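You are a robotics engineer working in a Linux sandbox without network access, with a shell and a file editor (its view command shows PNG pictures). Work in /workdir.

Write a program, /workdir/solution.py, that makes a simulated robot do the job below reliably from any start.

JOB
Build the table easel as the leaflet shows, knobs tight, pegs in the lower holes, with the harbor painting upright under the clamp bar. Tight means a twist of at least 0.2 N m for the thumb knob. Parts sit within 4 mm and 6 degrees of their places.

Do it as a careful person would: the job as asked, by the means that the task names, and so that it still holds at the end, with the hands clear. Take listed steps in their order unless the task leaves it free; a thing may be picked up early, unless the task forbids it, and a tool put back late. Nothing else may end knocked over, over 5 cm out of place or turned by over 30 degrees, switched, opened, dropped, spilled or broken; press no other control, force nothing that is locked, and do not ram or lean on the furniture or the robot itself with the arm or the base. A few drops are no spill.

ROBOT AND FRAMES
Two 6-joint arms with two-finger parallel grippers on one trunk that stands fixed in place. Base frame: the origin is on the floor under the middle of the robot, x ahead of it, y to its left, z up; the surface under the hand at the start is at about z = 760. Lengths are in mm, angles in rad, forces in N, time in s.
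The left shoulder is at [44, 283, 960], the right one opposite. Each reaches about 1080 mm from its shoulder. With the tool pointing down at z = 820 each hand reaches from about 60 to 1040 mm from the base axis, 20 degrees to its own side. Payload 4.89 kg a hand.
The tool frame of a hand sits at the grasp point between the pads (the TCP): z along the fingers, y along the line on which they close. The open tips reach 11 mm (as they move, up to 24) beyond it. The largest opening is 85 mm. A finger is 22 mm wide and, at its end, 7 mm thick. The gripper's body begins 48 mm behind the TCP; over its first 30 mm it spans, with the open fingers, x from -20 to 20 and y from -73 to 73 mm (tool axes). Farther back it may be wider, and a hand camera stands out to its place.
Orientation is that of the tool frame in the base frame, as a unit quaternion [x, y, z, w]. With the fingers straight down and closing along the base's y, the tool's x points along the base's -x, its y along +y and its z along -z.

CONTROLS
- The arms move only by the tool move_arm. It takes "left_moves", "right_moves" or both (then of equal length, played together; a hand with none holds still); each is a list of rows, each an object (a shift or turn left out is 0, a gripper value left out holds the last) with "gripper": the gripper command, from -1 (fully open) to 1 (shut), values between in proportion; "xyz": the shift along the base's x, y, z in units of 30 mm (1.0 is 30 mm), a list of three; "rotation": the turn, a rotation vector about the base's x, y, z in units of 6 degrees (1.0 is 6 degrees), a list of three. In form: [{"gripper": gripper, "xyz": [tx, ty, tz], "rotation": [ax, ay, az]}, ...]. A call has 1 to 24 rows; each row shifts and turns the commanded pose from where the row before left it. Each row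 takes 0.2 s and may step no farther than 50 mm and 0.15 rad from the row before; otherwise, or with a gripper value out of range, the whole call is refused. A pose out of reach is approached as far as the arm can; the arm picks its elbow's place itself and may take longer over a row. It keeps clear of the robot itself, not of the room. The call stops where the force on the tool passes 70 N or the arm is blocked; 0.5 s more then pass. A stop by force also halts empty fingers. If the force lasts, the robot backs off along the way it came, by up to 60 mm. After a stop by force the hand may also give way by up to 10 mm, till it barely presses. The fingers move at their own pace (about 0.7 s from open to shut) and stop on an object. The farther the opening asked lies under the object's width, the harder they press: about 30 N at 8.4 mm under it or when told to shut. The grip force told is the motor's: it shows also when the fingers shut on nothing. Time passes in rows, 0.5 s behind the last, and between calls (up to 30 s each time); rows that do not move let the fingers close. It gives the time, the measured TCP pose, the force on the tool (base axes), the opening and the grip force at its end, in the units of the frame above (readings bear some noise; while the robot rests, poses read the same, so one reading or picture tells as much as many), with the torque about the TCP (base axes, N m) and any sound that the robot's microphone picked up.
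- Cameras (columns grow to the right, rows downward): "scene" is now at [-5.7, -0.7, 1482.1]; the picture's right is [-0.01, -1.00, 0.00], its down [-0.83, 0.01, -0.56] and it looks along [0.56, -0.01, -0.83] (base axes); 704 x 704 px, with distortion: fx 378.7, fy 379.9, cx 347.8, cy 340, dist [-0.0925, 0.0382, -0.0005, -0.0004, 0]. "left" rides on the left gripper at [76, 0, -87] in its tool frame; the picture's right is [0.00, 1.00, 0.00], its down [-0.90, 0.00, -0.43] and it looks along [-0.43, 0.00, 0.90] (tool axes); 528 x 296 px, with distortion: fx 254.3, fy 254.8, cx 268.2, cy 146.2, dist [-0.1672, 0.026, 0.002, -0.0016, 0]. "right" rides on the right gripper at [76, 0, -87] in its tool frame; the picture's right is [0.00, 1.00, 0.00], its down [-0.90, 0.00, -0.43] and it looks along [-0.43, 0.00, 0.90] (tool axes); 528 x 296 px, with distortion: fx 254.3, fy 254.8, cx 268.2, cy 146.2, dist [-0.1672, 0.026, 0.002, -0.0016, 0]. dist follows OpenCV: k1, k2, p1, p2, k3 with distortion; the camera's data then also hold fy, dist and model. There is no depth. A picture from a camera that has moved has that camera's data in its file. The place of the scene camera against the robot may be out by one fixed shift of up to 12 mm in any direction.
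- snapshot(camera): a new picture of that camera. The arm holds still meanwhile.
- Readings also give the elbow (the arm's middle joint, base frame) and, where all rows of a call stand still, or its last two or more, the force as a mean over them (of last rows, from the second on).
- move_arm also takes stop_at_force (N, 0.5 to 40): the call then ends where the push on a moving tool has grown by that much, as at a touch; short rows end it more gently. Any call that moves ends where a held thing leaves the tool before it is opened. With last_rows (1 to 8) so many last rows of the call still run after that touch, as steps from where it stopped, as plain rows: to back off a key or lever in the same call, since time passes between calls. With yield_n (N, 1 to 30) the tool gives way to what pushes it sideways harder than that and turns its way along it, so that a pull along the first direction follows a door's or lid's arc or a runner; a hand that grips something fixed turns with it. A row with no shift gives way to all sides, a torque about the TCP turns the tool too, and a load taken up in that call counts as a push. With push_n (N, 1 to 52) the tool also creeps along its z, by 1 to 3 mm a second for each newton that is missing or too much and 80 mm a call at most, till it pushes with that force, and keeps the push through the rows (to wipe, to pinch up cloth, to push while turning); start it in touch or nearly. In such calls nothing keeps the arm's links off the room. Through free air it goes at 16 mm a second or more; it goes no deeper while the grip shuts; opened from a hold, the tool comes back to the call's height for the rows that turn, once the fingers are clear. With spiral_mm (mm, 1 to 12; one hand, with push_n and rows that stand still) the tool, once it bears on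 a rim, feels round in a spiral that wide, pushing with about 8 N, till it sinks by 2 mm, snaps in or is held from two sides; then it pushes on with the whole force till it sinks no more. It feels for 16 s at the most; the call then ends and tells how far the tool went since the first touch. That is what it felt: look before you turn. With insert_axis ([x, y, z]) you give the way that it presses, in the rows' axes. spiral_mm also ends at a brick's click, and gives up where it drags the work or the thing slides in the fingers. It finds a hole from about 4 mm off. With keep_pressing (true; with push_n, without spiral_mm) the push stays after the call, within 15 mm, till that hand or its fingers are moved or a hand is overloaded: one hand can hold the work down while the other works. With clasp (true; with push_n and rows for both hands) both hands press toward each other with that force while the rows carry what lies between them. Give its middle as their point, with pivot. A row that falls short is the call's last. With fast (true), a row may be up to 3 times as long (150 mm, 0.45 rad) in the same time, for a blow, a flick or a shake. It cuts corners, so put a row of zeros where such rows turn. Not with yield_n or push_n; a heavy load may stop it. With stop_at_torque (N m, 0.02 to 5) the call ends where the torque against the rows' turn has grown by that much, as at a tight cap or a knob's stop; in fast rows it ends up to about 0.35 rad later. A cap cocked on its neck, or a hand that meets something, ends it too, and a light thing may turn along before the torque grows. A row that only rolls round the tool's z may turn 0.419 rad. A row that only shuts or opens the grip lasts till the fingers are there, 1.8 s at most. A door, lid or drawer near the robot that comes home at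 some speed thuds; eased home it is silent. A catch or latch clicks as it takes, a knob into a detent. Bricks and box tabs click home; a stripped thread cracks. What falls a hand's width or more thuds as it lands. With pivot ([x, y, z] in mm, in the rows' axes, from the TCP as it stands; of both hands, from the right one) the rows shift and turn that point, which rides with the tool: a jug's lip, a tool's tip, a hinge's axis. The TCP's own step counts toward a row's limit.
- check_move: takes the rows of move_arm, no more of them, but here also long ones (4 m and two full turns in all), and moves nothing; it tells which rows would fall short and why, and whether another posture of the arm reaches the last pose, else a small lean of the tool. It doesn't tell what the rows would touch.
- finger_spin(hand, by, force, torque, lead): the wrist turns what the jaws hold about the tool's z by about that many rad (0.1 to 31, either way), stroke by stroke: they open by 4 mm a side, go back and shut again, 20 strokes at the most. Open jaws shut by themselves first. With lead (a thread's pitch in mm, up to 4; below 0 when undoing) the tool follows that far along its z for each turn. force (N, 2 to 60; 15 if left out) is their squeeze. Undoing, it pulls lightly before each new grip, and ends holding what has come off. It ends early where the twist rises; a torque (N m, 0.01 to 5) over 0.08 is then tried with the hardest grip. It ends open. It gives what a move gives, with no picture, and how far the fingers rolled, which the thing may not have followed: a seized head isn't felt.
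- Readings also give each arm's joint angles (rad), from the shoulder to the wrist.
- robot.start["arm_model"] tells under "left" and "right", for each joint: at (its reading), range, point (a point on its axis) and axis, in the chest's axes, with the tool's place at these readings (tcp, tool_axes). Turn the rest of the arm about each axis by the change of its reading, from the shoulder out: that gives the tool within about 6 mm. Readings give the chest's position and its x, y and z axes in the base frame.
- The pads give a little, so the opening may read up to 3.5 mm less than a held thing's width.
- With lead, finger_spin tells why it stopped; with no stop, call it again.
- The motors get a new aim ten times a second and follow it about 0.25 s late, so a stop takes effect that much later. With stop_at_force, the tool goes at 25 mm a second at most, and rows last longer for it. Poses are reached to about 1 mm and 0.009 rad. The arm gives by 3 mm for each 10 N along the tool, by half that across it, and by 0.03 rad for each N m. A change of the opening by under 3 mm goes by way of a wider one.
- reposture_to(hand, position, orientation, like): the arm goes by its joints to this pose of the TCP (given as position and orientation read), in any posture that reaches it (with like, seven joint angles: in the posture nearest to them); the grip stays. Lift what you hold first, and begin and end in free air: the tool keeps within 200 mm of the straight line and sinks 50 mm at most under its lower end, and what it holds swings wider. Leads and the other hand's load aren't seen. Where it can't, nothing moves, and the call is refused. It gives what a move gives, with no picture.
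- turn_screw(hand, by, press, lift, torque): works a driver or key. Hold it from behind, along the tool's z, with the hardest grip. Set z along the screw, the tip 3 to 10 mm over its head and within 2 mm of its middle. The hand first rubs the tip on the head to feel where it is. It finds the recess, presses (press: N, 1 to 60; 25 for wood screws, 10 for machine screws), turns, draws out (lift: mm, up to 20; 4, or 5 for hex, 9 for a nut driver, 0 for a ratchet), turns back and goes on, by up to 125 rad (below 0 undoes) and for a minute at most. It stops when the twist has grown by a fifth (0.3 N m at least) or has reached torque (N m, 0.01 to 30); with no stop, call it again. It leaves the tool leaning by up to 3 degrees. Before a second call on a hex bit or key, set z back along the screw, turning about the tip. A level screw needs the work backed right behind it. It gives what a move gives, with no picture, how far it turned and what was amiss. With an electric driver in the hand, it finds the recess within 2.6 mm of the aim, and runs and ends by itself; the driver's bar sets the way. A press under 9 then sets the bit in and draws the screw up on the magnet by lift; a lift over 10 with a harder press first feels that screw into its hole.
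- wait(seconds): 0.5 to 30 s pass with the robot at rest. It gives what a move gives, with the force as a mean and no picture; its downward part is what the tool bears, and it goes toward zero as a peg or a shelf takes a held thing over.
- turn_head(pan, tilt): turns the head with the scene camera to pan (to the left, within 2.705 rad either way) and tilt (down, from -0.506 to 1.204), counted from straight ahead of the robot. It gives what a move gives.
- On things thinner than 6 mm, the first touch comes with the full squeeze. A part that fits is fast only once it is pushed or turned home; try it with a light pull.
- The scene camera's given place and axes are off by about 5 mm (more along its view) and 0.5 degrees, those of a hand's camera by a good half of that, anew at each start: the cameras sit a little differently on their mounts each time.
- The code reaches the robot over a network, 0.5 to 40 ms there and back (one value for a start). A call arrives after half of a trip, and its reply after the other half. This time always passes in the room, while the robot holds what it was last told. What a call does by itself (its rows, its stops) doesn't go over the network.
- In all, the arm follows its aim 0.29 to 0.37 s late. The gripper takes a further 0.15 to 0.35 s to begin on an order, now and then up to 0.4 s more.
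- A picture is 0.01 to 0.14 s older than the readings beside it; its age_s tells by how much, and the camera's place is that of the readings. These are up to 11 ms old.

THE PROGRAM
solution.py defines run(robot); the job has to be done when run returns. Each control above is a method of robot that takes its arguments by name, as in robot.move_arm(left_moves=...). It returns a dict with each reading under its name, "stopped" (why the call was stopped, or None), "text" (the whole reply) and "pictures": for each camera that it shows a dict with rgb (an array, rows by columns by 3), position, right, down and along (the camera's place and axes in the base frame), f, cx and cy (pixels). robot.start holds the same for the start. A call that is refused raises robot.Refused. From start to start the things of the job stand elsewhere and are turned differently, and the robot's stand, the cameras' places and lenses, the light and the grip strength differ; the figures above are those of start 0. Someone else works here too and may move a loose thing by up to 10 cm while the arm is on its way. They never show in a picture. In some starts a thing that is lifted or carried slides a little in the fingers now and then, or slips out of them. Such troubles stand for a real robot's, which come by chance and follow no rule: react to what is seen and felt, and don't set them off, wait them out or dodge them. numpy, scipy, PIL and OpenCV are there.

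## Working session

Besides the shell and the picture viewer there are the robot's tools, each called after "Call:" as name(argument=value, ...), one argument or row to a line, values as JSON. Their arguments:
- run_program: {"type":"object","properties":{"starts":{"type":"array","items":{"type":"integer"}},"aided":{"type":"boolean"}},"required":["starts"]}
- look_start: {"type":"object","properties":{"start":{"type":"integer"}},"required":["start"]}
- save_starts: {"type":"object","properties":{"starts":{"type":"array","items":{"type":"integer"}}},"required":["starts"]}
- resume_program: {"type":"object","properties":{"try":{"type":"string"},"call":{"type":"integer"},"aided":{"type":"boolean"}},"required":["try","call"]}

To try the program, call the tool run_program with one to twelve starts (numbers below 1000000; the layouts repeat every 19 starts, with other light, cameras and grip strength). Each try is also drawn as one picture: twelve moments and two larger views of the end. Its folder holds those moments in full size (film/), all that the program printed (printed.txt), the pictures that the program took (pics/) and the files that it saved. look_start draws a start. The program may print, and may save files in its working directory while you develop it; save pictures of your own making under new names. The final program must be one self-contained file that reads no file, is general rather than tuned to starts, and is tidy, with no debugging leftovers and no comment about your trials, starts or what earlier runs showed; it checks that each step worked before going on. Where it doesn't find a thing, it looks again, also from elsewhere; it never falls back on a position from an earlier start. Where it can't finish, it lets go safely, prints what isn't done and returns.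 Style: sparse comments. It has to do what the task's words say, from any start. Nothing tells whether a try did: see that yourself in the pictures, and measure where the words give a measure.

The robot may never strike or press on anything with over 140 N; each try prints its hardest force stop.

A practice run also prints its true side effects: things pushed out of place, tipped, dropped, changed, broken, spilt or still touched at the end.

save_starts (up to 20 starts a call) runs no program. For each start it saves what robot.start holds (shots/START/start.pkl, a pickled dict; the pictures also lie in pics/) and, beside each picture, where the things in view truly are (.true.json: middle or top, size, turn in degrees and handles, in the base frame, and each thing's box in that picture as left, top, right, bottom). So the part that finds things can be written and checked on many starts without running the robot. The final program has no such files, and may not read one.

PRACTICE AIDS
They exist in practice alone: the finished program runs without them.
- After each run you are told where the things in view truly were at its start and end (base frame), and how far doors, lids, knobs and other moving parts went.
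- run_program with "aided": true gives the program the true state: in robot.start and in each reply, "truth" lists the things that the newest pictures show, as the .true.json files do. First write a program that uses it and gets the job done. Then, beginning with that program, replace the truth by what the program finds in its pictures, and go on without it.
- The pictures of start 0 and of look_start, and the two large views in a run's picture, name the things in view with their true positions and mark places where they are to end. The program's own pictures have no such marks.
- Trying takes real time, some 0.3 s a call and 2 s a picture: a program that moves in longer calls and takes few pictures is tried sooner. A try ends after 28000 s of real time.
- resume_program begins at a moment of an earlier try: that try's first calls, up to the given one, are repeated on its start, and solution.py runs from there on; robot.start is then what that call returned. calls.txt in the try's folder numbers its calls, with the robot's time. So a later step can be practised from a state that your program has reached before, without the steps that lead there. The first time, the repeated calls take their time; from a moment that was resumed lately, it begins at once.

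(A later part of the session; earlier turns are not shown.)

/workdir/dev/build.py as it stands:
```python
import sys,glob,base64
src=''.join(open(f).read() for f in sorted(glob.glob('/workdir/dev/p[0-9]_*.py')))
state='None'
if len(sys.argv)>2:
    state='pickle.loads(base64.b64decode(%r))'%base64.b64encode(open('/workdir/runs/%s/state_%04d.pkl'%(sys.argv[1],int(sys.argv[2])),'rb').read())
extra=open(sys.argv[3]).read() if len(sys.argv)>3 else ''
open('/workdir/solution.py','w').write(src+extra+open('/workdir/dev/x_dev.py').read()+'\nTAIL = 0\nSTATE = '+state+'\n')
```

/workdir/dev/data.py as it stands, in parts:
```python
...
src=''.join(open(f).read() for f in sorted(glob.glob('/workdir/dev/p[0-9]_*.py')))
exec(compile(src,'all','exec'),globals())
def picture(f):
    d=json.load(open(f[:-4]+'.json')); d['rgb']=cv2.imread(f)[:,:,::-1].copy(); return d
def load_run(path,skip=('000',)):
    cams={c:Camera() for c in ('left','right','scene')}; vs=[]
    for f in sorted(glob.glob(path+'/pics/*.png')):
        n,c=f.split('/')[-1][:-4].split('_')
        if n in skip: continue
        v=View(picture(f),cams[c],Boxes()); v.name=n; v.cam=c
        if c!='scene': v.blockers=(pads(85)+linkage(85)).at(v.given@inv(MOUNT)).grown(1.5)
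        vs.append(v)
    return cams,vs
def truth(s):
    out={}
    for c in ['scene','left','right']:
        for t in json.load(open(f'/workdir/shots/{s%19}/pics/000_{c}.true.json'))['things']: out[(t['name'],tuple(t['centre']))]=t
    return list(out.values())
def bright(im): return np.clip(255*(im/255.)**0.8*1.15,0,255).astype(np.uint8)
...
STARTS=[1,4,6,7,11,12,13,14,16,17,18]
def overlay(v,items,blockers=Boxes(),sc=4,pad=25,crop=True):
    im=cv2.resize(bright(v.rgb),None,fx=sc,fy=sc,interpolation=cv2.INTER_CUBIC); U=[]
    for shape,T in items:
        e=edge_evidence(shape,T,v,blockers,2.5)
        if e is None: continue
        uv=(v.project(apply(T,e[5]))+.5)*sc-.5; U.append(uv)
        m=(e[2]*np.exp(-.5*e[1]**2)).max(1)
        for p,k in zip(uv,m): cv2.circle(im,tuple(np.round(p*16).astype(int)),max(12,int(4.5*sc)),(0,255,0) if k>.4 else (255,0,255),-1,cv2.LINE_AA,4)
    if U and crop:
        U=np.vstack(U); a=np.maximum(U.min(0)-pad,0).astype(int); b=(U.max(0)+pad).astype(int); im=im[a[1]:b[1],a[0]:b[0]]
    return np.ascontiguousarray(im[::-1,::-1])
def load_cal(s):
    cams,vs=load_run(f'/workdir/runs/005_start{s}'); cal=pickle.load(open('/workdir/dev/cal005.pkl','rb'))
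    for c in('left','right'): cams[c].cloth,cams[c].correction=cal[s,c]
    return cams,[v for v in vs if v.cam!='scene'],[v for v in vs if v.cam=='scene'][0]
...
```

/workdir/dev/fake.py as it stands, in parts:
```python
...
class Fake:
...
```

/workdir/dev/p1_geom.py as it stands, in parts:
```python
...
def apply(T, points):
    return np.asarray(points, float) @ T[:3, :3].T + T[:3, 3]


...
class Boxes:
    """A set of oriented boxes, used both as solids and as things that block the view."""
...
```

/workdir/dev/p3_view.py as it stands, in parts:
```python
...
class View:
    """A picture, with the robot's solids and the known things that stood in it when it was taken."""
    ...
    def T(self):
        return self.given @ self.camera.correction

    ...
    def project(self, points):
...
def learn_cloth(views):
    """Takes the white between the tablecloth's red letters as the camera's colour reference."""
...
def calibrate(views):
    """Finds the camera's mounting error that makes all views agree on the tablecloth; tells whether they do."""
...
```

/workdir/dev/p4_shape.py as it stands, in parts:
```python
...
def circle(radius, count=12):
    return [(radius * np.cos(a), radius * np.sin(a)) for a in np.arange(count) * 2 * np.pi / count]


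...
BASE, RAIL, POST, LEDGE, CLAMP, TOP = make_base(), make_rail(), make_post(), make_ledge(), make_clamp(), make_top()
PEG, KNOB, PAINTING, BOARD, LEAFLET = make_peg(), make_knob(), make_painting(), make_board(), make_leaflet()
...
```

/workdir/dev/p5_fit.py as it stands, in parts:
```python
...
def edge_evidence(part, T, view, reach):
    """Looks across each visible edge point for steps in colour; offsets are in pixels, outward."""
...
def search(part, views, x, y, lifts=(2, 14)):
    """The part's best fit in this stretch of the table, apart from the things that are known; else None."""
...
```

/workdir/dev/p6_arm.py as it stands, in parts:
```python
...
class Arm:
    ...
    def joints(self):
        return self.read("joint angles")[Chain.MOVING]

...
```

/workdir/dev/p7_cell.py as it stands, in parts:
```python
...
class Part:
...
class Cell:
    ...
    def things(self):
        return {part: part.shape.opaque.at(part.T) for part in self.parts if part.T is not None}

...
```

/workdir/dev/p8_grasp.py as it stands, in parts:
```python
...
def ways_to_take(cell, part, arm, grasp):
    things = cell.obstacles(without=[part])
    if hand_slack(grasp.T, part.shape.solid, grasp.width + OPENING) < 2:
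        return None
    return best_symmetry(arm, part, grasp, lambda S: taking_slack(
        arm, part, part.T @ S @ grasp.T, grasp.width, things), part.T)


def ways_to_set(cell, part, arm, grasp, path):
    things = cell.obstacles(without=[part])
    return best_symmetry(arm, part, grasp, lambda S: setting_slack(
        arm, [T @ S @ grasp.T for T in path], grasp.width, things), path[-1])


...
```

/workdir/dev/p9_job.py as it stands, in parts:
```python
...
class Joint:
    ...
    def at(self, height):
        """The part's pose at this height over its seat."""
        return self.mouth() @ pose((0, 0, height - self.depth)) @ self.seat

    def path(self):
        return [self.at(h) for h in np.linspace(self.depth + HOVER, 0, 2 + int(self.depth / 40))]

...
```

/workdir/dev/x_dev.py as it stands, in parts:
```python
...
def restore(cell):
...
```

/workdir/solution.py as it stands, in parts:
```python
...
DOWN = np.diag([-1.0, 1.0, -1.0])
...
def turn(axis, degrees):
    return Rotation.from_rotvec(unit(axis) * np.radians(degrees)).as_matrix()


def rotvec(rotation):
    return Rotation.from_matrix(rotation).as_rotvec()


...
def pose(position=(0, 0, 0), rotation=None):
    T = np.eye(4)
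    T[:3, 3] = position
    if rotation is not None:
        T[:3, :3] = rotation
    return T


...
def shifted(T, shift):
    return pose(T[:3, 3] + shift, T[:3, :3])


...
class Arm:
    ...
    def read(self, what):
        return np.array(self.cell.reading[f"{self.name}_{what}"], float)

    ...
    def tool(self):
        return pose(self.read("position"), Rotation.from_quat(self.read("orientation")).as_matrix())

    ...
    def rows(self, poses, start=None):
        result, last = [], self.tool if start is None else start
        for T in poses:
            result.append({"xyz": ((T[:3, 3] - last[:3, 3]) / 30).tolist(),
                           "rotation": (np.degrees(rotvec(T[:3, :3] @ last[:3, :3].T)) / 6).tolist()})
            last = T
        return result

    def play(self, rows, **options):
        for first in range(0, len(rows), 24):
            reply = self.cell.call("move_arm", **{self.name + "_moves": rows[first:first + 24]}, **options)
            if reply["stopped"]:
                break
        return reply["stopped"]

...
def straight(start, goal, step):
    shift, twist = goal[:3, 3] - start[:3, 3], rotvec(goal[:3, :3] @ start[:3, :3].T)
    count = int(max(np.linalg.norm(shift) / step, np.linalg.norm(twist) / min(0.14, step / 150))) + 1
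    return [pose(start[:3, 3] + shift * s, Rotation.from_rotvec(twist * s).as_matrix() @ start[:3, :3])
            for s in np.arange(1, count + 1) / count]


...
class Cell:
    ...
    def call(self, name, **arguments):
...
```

Call:
run_program(
  starts=[0],
)

```text
start 0: the program ran to its end; ended at 89 s after 55 calls; force stops 0; side effects: none; picture: runs/007_start0/film.png
truly, at the start (base frame, mm): easel base middle [660.0, -2.0, 779.0], turned -81.0 degrees; socket rail middle [752.0, 318.0, 796.0], turned -92.0 degrees; easel post middle [572.0, 324.0, 783.0], turned -92.0 degrees; stop peg middle [621.0, -364.0, 775.0], turned -90.0 degrees; easel post middle [625.0, 322.0, 783.0], turned -92.0 degrees; stop peg middle [621.0, -414.0, 775.0], turned -90.0 degrees; easel ledge middle [685.0, 320.0, 787.0], turned -92.0 degrees; harbor painting middle [736.0, -250.0, 782.0], turned -90.0 degrees; clamp bar middle [642.0, -250.0, 780.0], turned -90.0 degrees; top rail middle [583.0, -250.0, 787.0], turned -90.0 degrees; thumb knob middle [724.0, -518.0, 770.0], turned 167.0 degrees; thumb knob middle [644.0, -480.0, 770.0], turned -20.0 degrees; easel post board middle [663.0, 321.0, 768.0], turned -92.0 degrees; easel knob board middle [678.0, -300.0, 770.0], turned -90.0 degrees; easel leaflet middle [922.0, 0.0, 895.0], turned -90.0 degrees
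truly, at the end (base frame, mm): easel base middle [660.0, -2.0, 779.0], turned -81.0 degrees; socket rail middle [752.0, 318.0, 796.0], turned -92.0 degrees; easel post middle [572.0, 324.0, 783.0], turned -92.0 degrees; stop peg middle [621.0, -364.0, 775.0], turned -90.0 degrees; easel post middle [625.0, 322.0, 783.0], turned -92.0 degrees; stop peg middle [621.0, -414.0, 775.0], turned -90.0 degrees; easel ledge middle [685.0, 320.0, 787.0], turned -92.0 degrees; harbor painting middle [736.0, -250.0, 782.0], turned -90.0 degrees; clamp bar middle [642.0, -250.0, 780.0], turned -90.0 degrees; top rail middle [583.0, -250.0, 787.0], turned -90.0 degrees; thumb knob middle [724.0, -518.0, 770.0], turned 167.0 degrees; thumb knob middle [644.0, -480.0, 770.0], turned -20.0 degrees; easel knob board middle [678.0, -300.0, 770.0], turned -90.0 degrees; easel leaflet middle [922.0, 0.0, 895.0], turned -90.0 degrees; easel post board middle [663.0, 321.0, 768.0], turned -92.0 degrees; watercolour set lid middle [934.0, -375.0, 779.0], turned to -0.0 degrees (shut 0.0, open 184.0)
truly, parts that move: watercolour set lid turns from 0 (shut) to 184 (open) degrees: -0 at the start, -0 to -0 on the way, -0 at the end
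arrive [ 0.3   0.8   0.9  -0.15  0.21 -0.19]
seg [ 0.5  -0.2  -0.4   0.15 -0.21  0.04]
seg [ 0.2  -0.1  -0.2   0.15 -0.21  0.04]
seg [-0.5   0.1  -1.2  -0.15  0.21  0.15]
seg [-0.6   0.    0.8  -0.15  0.21  0.15]
guard [ 0.    0.   -0.4   0.17 -0.32 -0.19]
guard [ 0.    0.    1.    0.17 -0.32 -0.19]
guard [-0.3  -0.2  -0.3  -0.17  0.32  0.04]
guard [-0.4   1.    0.6  -0.17  0.32  0.04]
wait [-0.4   1.    0.6  -0.17  0.32  0.04]
A [ 0.6  -0.1  -0.4   0.38 -0.17  0.15]
A [-0.4   0.    0.7  -0.21 -0.15  0.04]
A [ 0.5  -0.1  -0.3  -0.21 -0.15  0.04]
A [-0.4  -0.9  -0.6   0.21  0.15 -0.19]
A [ 0.5   0.1   0.1   0.21  0.15 -0.19]
B [-0.4   0.6   0.    0.21  0.15 -0.19]
B [ 0.6  -0.1   0.2   0.21  0.15 -0.19]
B [-0.2  -0.1   0.    0.21  0.15 -0.19]
B [-0.2  -0.1   0.    0.21  0.15 -0.19]
B [-0.2  -0.1   0.    0.21  0.15 -0.19]
C [-0.2   0.2  -0.5  -0.25  0.07  0.28]
C [ 0.    0.2   0.7   0.04 -0.23 -0.08]
C [ 0.8   0.2  -0.5   0.04 -0.23 -0.08]
1.6999999999999957 [ 0.6   0.2  -0.7   0.11  0.02 -0.08]
arrive [ 0.4  -0.1  -0.1  -0.25  0.12  0.03]
seg [ 0.3  -0.2   0.2   0.25  0.12 -0.03]
seg [ 0.5  -0.5   0.2  -0.25  0.12  0.03]
seg [-0.8   0.5   0.2   0.11 -0.24  0.04]
seg [ 0.    0.   -0.2   0.11 -0.24  0.04]
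guard [-1.1   0.2   0.    0.11  0.23  0.04]
guard [ 0.8  -0.5   0.2   0.11  0.23  0.04]
guard [ 0.9   0.4  -1.2  -0.36 -0.35 -0.01]
guard [-0.1  -0.6   1.    0.11  0.12  0.04]
wait [-0.1  -0.6   0.9   0.11  0.12  0.04]
A [-1.    0.3   0.1   0.    0.12  0.  ]
A [ 0.3   0.6  -0.6   0.04 -0.24 -0.11]
A [ 0.4  -0.4   0.4   0.04  0.23 -0.11]
A [-0.7   0.2  -0.4  -0.32 -0.24 -0.12]
A [ 0.3   0.1  -0.4   0.36 -0.13  0.01]
B [-0.4   0.2   0.2   0.25 -0.13 -0.03]
B [-0.3  -0.8   0.4   0.32 -0.13  0.12]
B [ 0.6   0.   -0.6   0.25 -0.13 -0.03]
B [-0.7  -0.2   0.6   0.25 -0.13 -0.03]
B [ 0.3  -0.1  -0.5   0.32 -0.13  0.12]
C [ 0.4   0.9   0.3  -0.25  0.38  0.03]
C [-0.4  -0.6   0.1   0.25 -0.13 -0.03]
C [ 0.6   0.3   0.6  -0.25 -0.13  0.03]
0.9000000000000057 [ 0.6   0.3   0.6  -0.25 -0.13  0.03]
[ 0.29  0.54  1.51  2.05  1.57 -2.33]
3.0999999999999943 [0.29 0.54 1.51 2.05 1.57 2.68] None [ 660.8 -101.4  901.4]
3.200000000000003 [ 0.29  0.54  1.51  2.05  1.57 -2.33] None [ 660.8 -101.9  900.6]
5.5 [0.29 0.54 1.51 2.05 1.57 2.69] None [ 661.1 -102.   900.9]
```

```bash
cd /workdir; cat runs/007_start0/printed.txt | head -30
```

```text
arrive [ 0.3   0.8   0.9  -0.15  0.21 -0.19]
seg [ 0.5  -0.2  -0.4   0.15 -0.21  0.04]
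seg [ 0.2  -0.1  -0.2   0.15 -0.21  0.04]
seg [-0.5   0.1  -1.2  -0.15  0.21  0.15]
seg [-0.6   0.    0.8  -0.15  0.21  0.15]
guard [ 0.    0.   -0.4   0.17 -0.32 -0.19]
guard [ 0.    0.    1.    0.17 -0.32 -0.19]
guard [-0.3  -0.2  -0.3  -0.17  0.32  0.04]
guard [-0.4   1.    0.6  -0.17  0.32  0.04]
wait [-0.4   1.    0.6  -0.17  0.32  0.04]
A [ 0.6  -0.1  -0.4   0.38 -0.17  0.15]
A [-0.4   0.    0.7  -0.21 -0.15  0.04]
A [ 0.5  -0.1  -0.3  -0.21 -0.15  0.04]
A [-0.4  -0.9  -0.6   0.21  0.15 -0.19]
A [ 0.5   0.1   0.1   0.21  0.15 -0.19]
B [-0.4   0.6   0.    0.21  0.15 -0.19]
B [ 0.6  -0.1   0.2   0.21  0.15 -0.19]
B [-0.2  -0.1   0.    0.21  0.15 -0.19]
B [-0.2  -0.1   0.    0.21  0.15 -0.19]
B [-0.2  -0.1   0.    0.21  0.15 -0.19]
C [-0.2   0.2  -0.5  -0.25  0.07  0.28]
C [ 0.    0.2   0.7   0.04 -0.23 -0.08]
C [ 0.8   0.2  -0.5   0.04 -0.23 -0.08]
1.6999999999999957 [ 0.6   0.2  -0.7   0.11  0.02 -0.08]
arrive [ 0.4  -0.1  -0.1  -0.25  0.12  0.03]
seg [ 0.3  -0.2   0.2   0.25  0.12 -0.03]
seg [ 0.5  -0.5   0.2  -0.25  0.12  0.03]
seg [-0.8   0.5   0.2   0.11 -0.24  0.04]
seg [ 0.    0.   -0.2   0.11 -0.24  0.04]
guard [-1.1   0.2   0.    0.11  0.23  0.04]
```

```bash
cd /workdir; cat > dev/e_settle.py <<'E'

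def run(robot):
    c=Cell(robot); L,R=c.arms['left'],c.arms['right']
    def err(a,g): return np.r_[a.tool[:3,3]-g[:3,3],np.degrees(rotvec(a.tool[:3,:3]@g[:3,:3].T))].round(2)
    aim=[R.tool]
    def go(g,step,**k):
        R.play(R.rows(straight(aim[0],g,step),aim[0]),**k); aim[0]=g; return err(R,g)
    for g in (pose((660,-100,930),turn(Z,20)@DOWN),pose((700,-140,990),turn(Y,-40)@DOWN)):
        print('arrive',go(g,30))
        for name,d,step,k in (('seg',3,1.5,{}),('guard',3,1.0,dict(stop_at_force=3)),('tiny',.5,1,{}),('long',8,4,{})):
            E=[]
            for i in range(6): E.append(go(shifted(aim[0],-d*Z),step,**k))
            print(name,np.mean(E,0),np.std(E,0),np.array(E)[:,0])
    R.play([{}]*3,stop_at_force=1); 
    r=c.call('move_arm',right_moves=[{'xyz':[0,0,-.1]}]*24,stop_at_force=.5); print(r['stopped'])
    p=c.call('snapshot',camera='right')['pictures']['right']; print(p['position'],p['right'],c.reading['right_orientation'])
E
python - <<'E'
import glob
src=''.join(open(f).read() for f in sorted(glob.glob('/workdir/dev/p[0-9]_*.py')))
open('/workdir/solution.py','w').write(src+'\nnp.set_printoptions(precision=2,suppress=True,linewidth=200)\n'+open('/workdir/dev/e_settle.py').read())
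E
grep -m2 -o "stopped in row.*" runs/006_start0/printed.txt
```

```text
stopped in row 10 (left hand): the force on the tool changed by as much as was asked; the commanded pose now lies on the row's line, as far along as the tool got 0.87 [0.8 0.1 1.1] [-0.18 -0.11 -0.02]
stopped in row 12 (right hand): the force on the tool changed by as much as was asked; the commanded pose now lies on the row's line, as far along as the tool got 7.54 [ 0.7 -0.6  0.4]
```

Call:
run_program(
  starts=[0],
)

```text
start 0: the program ran to its end; ended at 72 s after 53 calls; force stops 0; side effects: none; picture: runs/008_start0/film.png
truly, at the start (base frame, mm): easel base middle [660.0, -2.0, 779.0], turned -81.0 degrees; socket rail middle [752.0, 318.0, 796.0], turned -92.0 degrees; easel post middle [572.0, 324.0, 783.0], turned -92.0 degrees; stop peg middle [621.0, -364.0, 775.0], turned -90.0 degrees; easel post middle [625.0, 322.0, 783.0], turned -92.0 degrees; stop peg middle [621.0, -414.0, 775.0], turned -90.0 degrees; easel ledge middle [685.0, 320.0, 787.0], turned -92.0 degrees; harbor painting middle [736.0, -250.0, 782.0], turned -90.0 degrees; clamp bar middle [642.0, -250.0, 780.0], turned -90.0 degrees; top rail middle [583.0, -250.0, 787.0], turned -90.0 degrees; thumb knob middle [724.0, -518.0, 770.0], turned 167.0 degrees; thumb knob middle [644.0, -480.0, 770.0], turned -20.0 degrees; easel post board middle [663.0, 321.0, 768.0], turned -92.0 degrees; easel knob board middle [678.0, -300.0, 770.0], turned -90.0 degrees; easel leaflet middle [922.0, 0.0, 895.0], turned -90.0 degrees
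truly, at the end (base frame, mm): easel base middle [660.0, -2.0, 779.0], turned -81.0 degrees; socket rail middle [752.0, 318.0, 796.0], turned -92.0 degrees; easel post middle [572.0, 324.0, 783.0], turned -92.0 degrees; stop peg middle [621.0, -364.0, 775.0], turned -90.0 degrees; easel post middle [625.0, 322.0, 783.0], turned -92.0 degrees; stop peg middle [621.0, -414.0, 775.0], turned -90.0 degrees; easel ledge middle [685.0, 320.0, 787.0], turned -92.0 degrees; harbor painting middle [736.0, -250.0, 782.0], turned -90.0 degrees; clamp bar middle [642.0, -250.0, 780.0], turned -90.0 degrees; top rail middle [583.0, -250.0, 787.0], turned -90.0 degrees; thumb knob middle [644.0, -480.0, 770.0], turned -20.0 degrees; easel knob board middle [678.0, -300.0, 770.0], turned -90.0 degrees; easel leaflet middle [922.0, 0.0, 895.0], turned -90.0 degrees; easel post board middle [663.0, 321.0, 768.0], turned -92.0 degrees; watercolour set lid middle [934.0, -375.0, 779.0], turned to -0.0 degrees (shut 0.0, open 184.0); pocket watercolour set middle [935.0, -375.0, 768.0], turned -86.0 degrees
truly, parts that move: watercolour set lid turns from 0 (shut) to 184 (open) degrees: -0 at the start, -0 to -0 on the way, -0 at the end
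arrive [ 0.1   0.2   0.5  -0.06  0.34  0.04]
seg [ 0.38  0.15 -0.08 -0.03  0.19 -0.08] [0.27 0.1  0.32 0.01 0.06 0.  ] [0.9 0.5 0.3 0.3 0.  0.3]
guard [-0.15  0.05 -0.07 -0.02  0.21 -0.08] [0.38 0.41 0.59 0.04 0.05 0.  ] [ 0.3  0.1  0.1 -0.8 -0.5 -0.1]
tiny [-0.12 -0.15 -0.92 -0.04  0.23 -0.08] [0.13 0.35 0.29 0.   0.   0.  ] [-0.1 -0.1 -0.1  0.   0.  -0.4]
long [-0.22 -0.1  -0.95 -0.04  0.21 -0.08] [0.19 0.41 0.43 0.01 0.04 0.  ] [-0.2 -0.5  0.  -0.2  0.  -0.4]
arrive [ 1.2   1.2  -2.9   0.11  0.01  0.04]
seg [ 0.57 -0.03 -1.35  0.03 -0.13 -0.09] [0.53 0.34 0.21 0.01 0.   0.04] [1.3 1.3 0.4 0.3 0.  0.1]
guard [ 0.37 -0.25 -2.28  0.04 -0.13 -0.11] [0.07 0.35 0.59 0.   0.   0.  ] [0.5 0.4 0.4 0.3 0.3 0.3]
tiny [ 0.17 -0.33 -2.73  0.04 -0.13 -0.11] [0.07 0.41 0.35 0.   0.   0.  ] [0.3 0.2 0.1 0.2 0.1 0.1]
long [ 0.15 -0.53 -3.08  0.04 -0.13 -0.11] [0.11 0.38 0.52 0.   0.   0.  ] [0.3 0.  0.  0.2 0.2 0.2]
None
[ 585.9 -141.3  845. ] [0. 1. 0.] [0.001, 0.939, 0.0, 0.343]
```

```bash
cd /workdir
cat > dev/off.py <<'E'
import sys,glob,pickle,time,types
sys.path.insert(0,'/workdir/dev')
src=''.join(open(f).read() for f in sorted(glob.glob('/workdir/dev/p[0-9]_*.py')))+open('/workdir/dev/x_dev.py').read()
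open('/tmp/all.py','w').write(src)
exec(compile(src,'/tmp/all.py','exec'),globals())
from fake import Fake
def load(run,call):
    global STATE
    STATE=pickle.load(open(f'/workdir/runs/{run}/state_{call:04d}.pkl','rb'))
    f=Fake(int(run.split('start')[1])%19,globals()); f.start['arm_model']=STATE['model']
    c=Cell(f); restore(c); return c
E
cat > /tmp/t.py <<'E'
exec(open('/workdir/dev/off.py').read())
c=load('006_start0',317)
j=[j for j in joints(c) if not j.part.placed][0]
def J():
    for j in joints(c):
        if not j.part.placed: return j
g=joints(c)
for j in g:
    if not j.part.placed: break
t=time.time()
for gr in POST.grasps:
    if gr.width!=22 or abs(gr.T[2,3]-140)>60: continue
    row=[]
    for arm in c.arms.values():
        a=ways_to_take(c,j.part,arm,gr); b=ways_to_set(c,j.part,arm,gr,j.path())
        row+=[a and round(a.worth,1),b and round(b.worth,1)]
    if row[0] and row[1] or row[2] and row[3]: print(round(gr.cost,1),gr.T[:3,3],gr.T[:3,2],gr.T[:3,0],row)
print(time.time()-t)
E
python /tmp/t.py | head -40
```

```text
0.5 [  0.   -16.26 144.36] [ 0.    0.97 -0.26] [ 0.   -0.26 -0.97] [np.float64(3.2), None, np.float64(1.2), np.float64(5.0)]
1.0 [  0.   -16.26 124.36] [ 0.    0.97 -0.26] [ 0.   -0.26 -0.97] [np.float64(3.2), None, np.float64(1.1), np.float64(4.9)]
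1.0 [  0.   -16.49 149.52] [ 0.    0.87 -0.5 ] [-0.    0.5   0.87] [np.float64(1.9), np.float64(3.4), np.float64(0.4), None]
1.0 [  0.   -16.49 149.52] [ 0.    0.87 -0.5 ] [ 0.   -0.5  -0.87] [np.float64(2.0), np.float64(4.1), np.float64(-0.0), np.float64(5.0)]
1.0 [  0.   -16.26 164.36] [ 0.    0.97 -0.26] [ 0.   -0.26 -0.97] [np.float64(3.3), None, np.float64(1.2), np.float64(5.0)]
1.0 [  0.   -14.23 180.  ] [0. 1. 0.] [0. 0. 1.] [np.float64(4.3), None, np.float64(2.6), np.float64(3.9)]
1.0 [  0.   -14.23 180.  ] [0. 1. 0.] [ 0.  0. -1.] [np.float64(4.3), None, np.float64(2.2), np.float64(4.9)]
1.5 [  0.   -16.26 104.36] [ 0.    0.97 -0.26] [ 0.   -0.26 -0.97] [np.float64(3.2), None, np.float64(1.0), np.float64(4.9)]
1.5 [  0.   -16.49 129.52] [ 0.    0.87 -0.5 ] [-0.    0.5   0.87] [np.float64(1.9), np.float64(3.4), np.float64(0.4), None]
1.5 [  0.   -16.49 129.52] [ 0.    0.87 -0.5 ] [ 0.   -0.5  -0.87] [np.float64(2.0), np.float64(4.1), np.float64(-0.0), np.float64(5.0)]
1.5 [  0.   -16.49 169.52] [ 0.    0.87 -0.5 ] [-0.    0.5   0.87] [np.float64(1.9), np.float64(3.4), np.float64(0.4), None]
1.5 [  0.   -16.49 169.52] [ 0.    0.87 -0.5 ] [ 0.   -0.5  -0.87] [np.float64(2.0), np.float64(4.1), np.float64(-0.0), np.float64(5.0)]
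1.5 [  0.   -16.26 184.36] [ 0.    0.97 -0.26] [ 0.   -0.26 -0.97] [np.float64(3.3), None, np.float64(1.3), np.float64(5.0)]
1.5 [  0.   -14.23 200.  ] [0. 1. 0.] [0. 0. 1.] [np.float64(4.3), None, np.float64(2.7), np.float64(3.9)]
1.5 [  0.   -14.23 200.  ] [0. 1. 0.] [ 0.  0. -1.] [np.float64(4.3), None, np.float64(2.3), np.float64(5.0)]
2.0 [  0.   -16.49 109.52] [ 0.    0.87 -0.5 ] [-0.    0.5   0.87] [np.float64(1.9), np.float64(3.5), np.float64(0.4), None]
2.0 [  0.   -16.49 109.52] [ 0.    0.87 -0.5 ] [ 0.   -0.5  -0.87] [np.float64(2.0), np.float64(4.1), np.float64(-0.1), np.float64(5.0)]
2.0 [  0.   -16.49 189.52] [ 0.    0.87 -0.5 ] [-0.    0.5   0.87] [np.float64(1.9), np.float64(3.4), np.float64(0.4), None]
2.0 [  0.   -16.49 189.52] [ 0.    0.87 -0.5 ] [ 0.   -0.5  -0.87] [np.float64(2.0), np.float64(4.1), np.float64(-0.0), np.float64(5.0)]
2.2 [  0.   -21.26 145.7 ] [ 0.    0.97 -0.26] [ 0.   -0.26 -0.97] [np.float64(4.6), None, np.float64(2.6), np.float64(5.0)]
2.5 [  0.   -16.49  89.52] [ 0.    0.87 -0.5 ] [-0.    0.5   0.87] [np.float64(1.9), np.float64(3.5), np.float64(0.4), None]
2.5 [  0.   -16.49  89.52] [ 0.    0.87 -0.5 ] [ 0.   -0.5  -0.87] [np.float64(2.0), np.float64(4.1), np.float64(-0.1), np.float64(5.0)]
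2.7 [  0.   -21.26 125.7 ] [ 0.    0.97 -0.26] [ 0.   -0.26 -0.97] [np.float64(4.6), None, np.float64(2.5), np.float64(4.9)]
2.7 [  0.   -21.49 152.41] [ 0.    0.87 -0.5 ] [-0.    0.5   0.87] [np.float64(2.9), np.float64(3.4), np.float64(1.4), None]
2.7 [  0.   -21.49 152.41] [ 0.    0.87 -0.5 ] [ 0.   -0.5  -0.87] [np.float64(3.0), np.float64(4.1), np.float64(1.0), np.float64(5.0)]
2.7 [  0.   -21.26 165.7 ] [ 0.    0.97 -0.26] [ 0.   -0.26 -0.97] [np.float64(4.7), None, np.float64(2.6), np.float64(5.0)]
2.7 [  0.   -19.23 180.  ] [0. 1. 0.] [0. 0. 1.] [np.float64(5.1), None, np.float64(3.4), np.float64(3.9)]
2.7 [  0.   -19.23 180.  ] [0. 1. 0.] [ 0.  0. -1.] [np.float64(5.1), None, np.float64(3.0), np.float64(4.9)]
3.2 [  0.   -21.26 105.7 ] [ 0.    0.97 -0.26] [ 0.   -0.26 -0.97] [np.float64(4.6), None, np.float64(2.4), np.float64(4.9)]
3.2 [  0.   -21.49 132.41] [ 0.    0.87 -0.5 ] [-0.    0.5   0.87] [np.float64(2.9), np.float64(3.5), np.float64(1.4), None]
3.2 [  0.   -21.49 132.41] [ 0.    0.87 -0.5 ] [ 0.   -0.5  -0.87] [np.float64(3.0), np.float64(4.1), np.float64(1.0), np.float64(5.0)]
3.2 [  0.   -19.91 159.91] [ 0.    0.71 -0.71] [-0.    0.71  0.71] [np.float64(1.8), np.float64(3.5), np.float64(0.4), None]
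3.2 [  0.   -19.91 159.91] [ 0.    0.71 -0.71] [ 0.   -0.71 -0.71] [np.float64(2.1), np.float64(4.1), np.float64(-0.1), np.float64(5.0)]
3.2 [  0.   -21.49 172.41] [ 0.    0.87 -0.5 ] [-0.    0.5   0.87] [np.float64(2.9), np.float64(3.4), np.float64(1.5), None]
3.2 [  0.   -21.49 172.41] [ 0.    0.87 -0.5 ] [ 0.   -0.5  -0.87] [np.float64(3.1), np.float64(4.1), np.float64(1.0), np.float64(5.0)]
3.2 [  0.   -21.26 185.7 ] [ 0.    0.97 -0.26] [ 0.   -0.26 -0.97] [np.float64(4.7), None, np.float64(2.7), np.float64(5.0)]
3.2 [  0.   -19.23 200.  ] [0. 1. 0.] [0. 0. 1.] [np.float64(5.1), None, np.float64(3.5), np.float64(3.9)]
3.2 [  0.   -19.23 200.  ] [0. 1. 0.] [ 0.  0. -1.] [np.float64(5.1), None, np.float64(3.0), np.float64(5.0)]
3.7 [  0.   -21.49 112.41] [ 0.    0.87 -0.5 ] [-0.    0.5   0.87] [np.float64(2.9), np.float64(3.5), np.float64(1.4), None]
3.7 [  0.   -21.49 112.41] [ 0.    0.87 -0.5 ] [ 0.   -0.5  -0.87] [np.float64(3.0), np.float64(4.1), np.float64(0.9), np.float64(5.0)]
```

```bash
cd /workdir; python - <<'E'
s=open('dev/data.py').read()
s=s.replace("View(picture(f),cams[c],Boxes())","View(picture(f),cams[c],Boxes(),{})")
s=s.replace("exec(compile(src,'all','exec'),globals())","open('/tmp/all.py','w').write(src)\nexec(compile(src,'/tmp/all.py','exec'),globals())")
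a=s.index('def overlay'); b=s.index('def load_cal')
s=s[:a]+'''def overlay(v,items,sc=4,pad=25,crop=True,reach=2.5):
    im=cv2.resize(bright(v.rgb),None,fx=sc,fy=sc,interpolation=cv2.INTER_CUBIC); U=[]
    for part,T in items:
        e=edge_evidence(part,T,v,reach)
        if e is None: continue
        uv=(v.project(apply(T,e[0]))+.5)*sc-.5; U.append(uv)
        m=(e[4]*np.exp(-.5*(e[3]/np.maximum(1,.6/e[2])[:,None])**2)).max(1)
        for p,k,r in zip(uv,m,e[5]): cv2.circle(im,tuple(np.round(p*16).astype(int)),max(14,int(4.5*sc)),((0,255,0) if r else (0,255,255)) if k>.4 else ((255,0,255) if r else (0,0,255)),-1,cv2.LINE_AA,4)
    if U and crop:
        U=np.vstack(U); a=np.maximum(U.min(0)-pad,0).astype(int); b=(U.max(0)+pad).astype(int); im=im[a[1]:b[1],a[0]:b[0]]
    return np.ascontiguousarray(im[::-1,::-1])
'''+s[b:]
open('dev/data.py','w').write(s)
E
cat > dev/t_find.py <<'E'
import sys; sys.path.insert(0,'/workdir/dev')
from data import *
L=[('base',BASE),('socket rail',RAIL),('ledge',LEDGE),('easel post',POST),('easel post',POST),('top rail',TOP),('clamp bar',CLAMP),('painting',PAINTING),('peg',PEG),('peg',PEG),('thumb knob',KNOB),('thumb knob',KNOB),('board',BOARD),('board',BOARD)]
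for s in list(map(int,sys.argv[1:])) or STARTS:
    if s: cams,vs,sc=load_cal(s)
    else:
        cams,vs=load_run('runs/006_start0'); vs=vs[1:13]
        for c in('left','right'): w=[v for v in vs if v.cam==c]; learn_cloth(w); calibrate(w)
    tr=truth(s); out=[]
    for n,sh in L:
        p=Part(n,sh); f=search(p,vs,(400,1000),(-760,760))
        if f is None: out.append(n+' NONE'); continue
        for v in vs: v.things[p]=sh.opaque.at(f.T)
        m=apply(f.T,sh.middle); e=min(np.linalg.norm((np.array(x['centre'])-m)[:2]) for x in tr if n in x['name'])
        out.append('%s %.0f %.2f %.2f'%(n[-4:],e,f.support,f.weakest))
    print(s,' | '.join(out),flush=True)
E
export OMP_NUM_THREADS=1 OPENBLAS_NUM_THREADS=1; python dev/t_find.py 0 1 4 6 7 11 > /tmp/a & python dev/t_find.py 12 13 14 16 17 18 >/tmp/b; wait; cat /tmp/a /tmp/b
```

```text
0 base 0 0.65 0.65 | rail 1 0.62 0.59 | edge 0 0.71 0.48 | post 1 0.83 0.74 | post 2 0.71 0.69 | rail 2 0.73 0.72 |  bar 1 0.80 0.76 | ting 1 0.66 0.46 | peg 1 0.79 0.75 | peg 1 0.76 0.72 | knob 1 0.69 0.64 | knob 1 0.70 0.65 | oard 2 0.54 0.48 | board NONE
1 base 1 0.65 0.63 | rail 1 0.75 0.70 | edge 0 0.77 0.61 | post 1 0.84 0.66 | post 1 0.78 0.77 | rail 1 0.86 0.79 |  bar 1 0.76 0.66 | ting 1 0.65 0.45 | peg 1 0.75 0.69 | peg 1 0.73 0.68 | knob 1 0.78 0.75 | knob 0 0.65 0.58 | oard 1 0.58 0.52 | oard 0 0.51 0.49
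4 base 1 0.61 0.52 | rail 1 0.73 0.70 | edge 1 0.75 0.59 | post 1 0.83 0.65 | post 1 0.68 0.66 | rail 1 0.89 0.82 |  bar 1 0.75 0.65 | ting 1 0.63 0.42 | peg 1 0.74 0.70 | peg 1 0.77 0.72 | knob 1 0.69 0.61 | knob 2 0.68 0.59 | oard 2 0.63 0.59 | oard 1 0.59 0.49
6 base 1 0.64 0.60 | rail 1 0.73 0.72 | edge 2 0.70 0.51 | post 1 0.86 0.74 | post 1 0.78 0.76 | rail 1 0.79 0.78 |  bar 2 0.78 0.76 | ting 1 0.66 0.41 | peg 1 0.80 0.74 | peg 1 0.79 0.73 | knob 1 0.66 0.60 | knob 2 0.61 0.53 | oard 3 0.63 0.62 | oard 3 0.48 0.41
7 base 1 0.66 0.63 | rail 1 0.75 0.70 | edge 1 0.76 0.58 | post 2 0.81 0.70 | post 1 0.76 0.70 | rail 1 0.90 0.82 |  bar 2 0.79 0.73 | ting 1 0.65 0.43 | peg 1 0.77 0.74 | peg 1 0.79 0.74 | knob 1 0.77 0.72 | knob 2 0.51 0.37 | oard 2 0.61 0.60 | oard 1 0.53 0.42
11 base 0 0.67 0.60 | rail 0 0.75 0.73 | edge 1 0.74 0.59 | post 1 0.88 0.75 | post 1 0.79 0.78 | rail 1 0.78 0.76 |  bar 1 0.74 0.71 | ting 0 0.64 0.47 | peg 1 0.80 0.78 | peg 1 0.83 0.79 | knob 1 0.75 0.67 | knob 1 0.74 0.72 | oard 1 0.56 0.55 | oard 2 0.56 0.44
12 base 0 0.60 0.57 | rail 0 0.71 0.66 | edge 1 0.75 0.60 | post 1 0.86 0.74 | post 1 0.81 0.58 | rail 0 0.67 0.61 |  bar 1 0.79 0.67 | ting 1 0.66 0.46 | peg 1 0.76 0.73 | peg 1 0.77 0.73 | knob 1 0.76 0.73 | knob 1 0.61 0.56 | oard 0 0.65 0.58 | oard 1 0.52 0.46
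13 base 0 0.61 0.59 | rail 1 0.74 0.66 | edge 1 0.76 0.57 | post 2 0.86 0.69 | post 1 0.77 0.77 | rail 1 0.86 0.76 |  bar 1 0.76 0.70 | ting 1 0.65 0.43 | peg 1 0.78 0.72 | peg 1 0.75 0.71 | knob 1 0.68 0.56 | knob 1 0.69 0.66 | oard 2 0.57 0.55 | oard 1 0.48 0.46
14 base 1 0.64 0.59 | rail 2 0.82 0.75 | edge 1 0.75 0.60 | post 1 0.84 0.63 | post 0 0.85 0.79 | rail 1 0.82 0.73 |  bar 1 0.68 0.59 | ting 1 0.65 0.42 | peg 0 0.73 0.67 | peg 1 0.75 0.69 | knob 1 0.82 0.78 | knob 0 0.69 0.64 | oard 2 0.65 0.63 | oard 2 0.59 0.51
16 base 0 0.60 0.57 | rail 1 0.71 0.66 | edge 1 0.73 0.61 | post 1 0.83 0.67 | post 1 0.77 0.73 | rail 1 0.77 0.69 |  bar 0 0.75 0.69 | ting 1 0.67 0.47 | peg 1 0.78 0.75 | peg 1 0.76 0.72 | knob 3 0.54 0.52 | knob 1 0.55 0.51 | oard 1 0.61 0.56 | oard 1 0.55 0.52
17 base 1 0.58 0.54 | rail 0 0.73 0.67 | edge 1 0.75 0.56 | post 1 0.83 0.66 | post 1 0.76 0.74 | rail 1 0.68 0.67 |  bar 1 0.68 0.63 | ting 0 0.64 0.49 | peg 1 0.71 0.67 | peg 1 0.71 0.66 | knob 1 0.63 0.51 | knob 1 0.58 0.43 | oard 1 0.57 0.53 | oard 2 0.47 0.40
18 base 1 0.65 0.61 | rail 0 0.66 0.63 | edge 1 0.66 0.56 | post 0 0.86 0.79 | post 1 0.75 0.75 | rail 1 0.79 0.71 |  bar 1 0.86 0.79 | ting 1 0.68 0.49 | peg 1 0.82 0.79 | peg 1 0.81 0.80 | knob 2 0.71 0.67 | knob 1 0.70 0.68 | oard 1 0.61 0.62 | oard 1 0.48 0.47
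```

```bash
cd /workdir && wc -l dev/*.py && ls runs | tail -30
```

```text
    34 dev/base0.py
     7 dev/build.py
    70 dev/cal0.py
    44 dev/data.py
    44 dev/dims.py
    16 dev/e_settle.py
    22 dev/fake.py
    17 dev/mont.py
    11 dev/off.py
    19 dev/orth.py
   170 dev/p1_geom.py
   126 dev/p2_kin.py
   201 dev/p3_view.py
   226 dev/p4_shape.py
   176 dev/p5_fit.py
   213 dev/p6_arm.py
   216 dev/p7_cell.py
   205 dev/p8_grasp.py
   177 dev/p9_job.py
    46 dev/shapes_par.py
    11 dev/t_cal.py
    16 dev/t_find.py
    16 dev/t_find2.py
    14 dev/t_knob.py
    11 dev/t_leaf.py
    16 dev/t_map.py
    72 dev/x_dev.py
    28 dev/x_survey.py
  2224 total
002_start0
003_start0
004_start0
005_start1
005_start11
005_start12
005_start13
005_start14
005_start16
005_start17
005_start18
005_start4
005_start6
005_start7
006_start0
007_start0
008_start0
```

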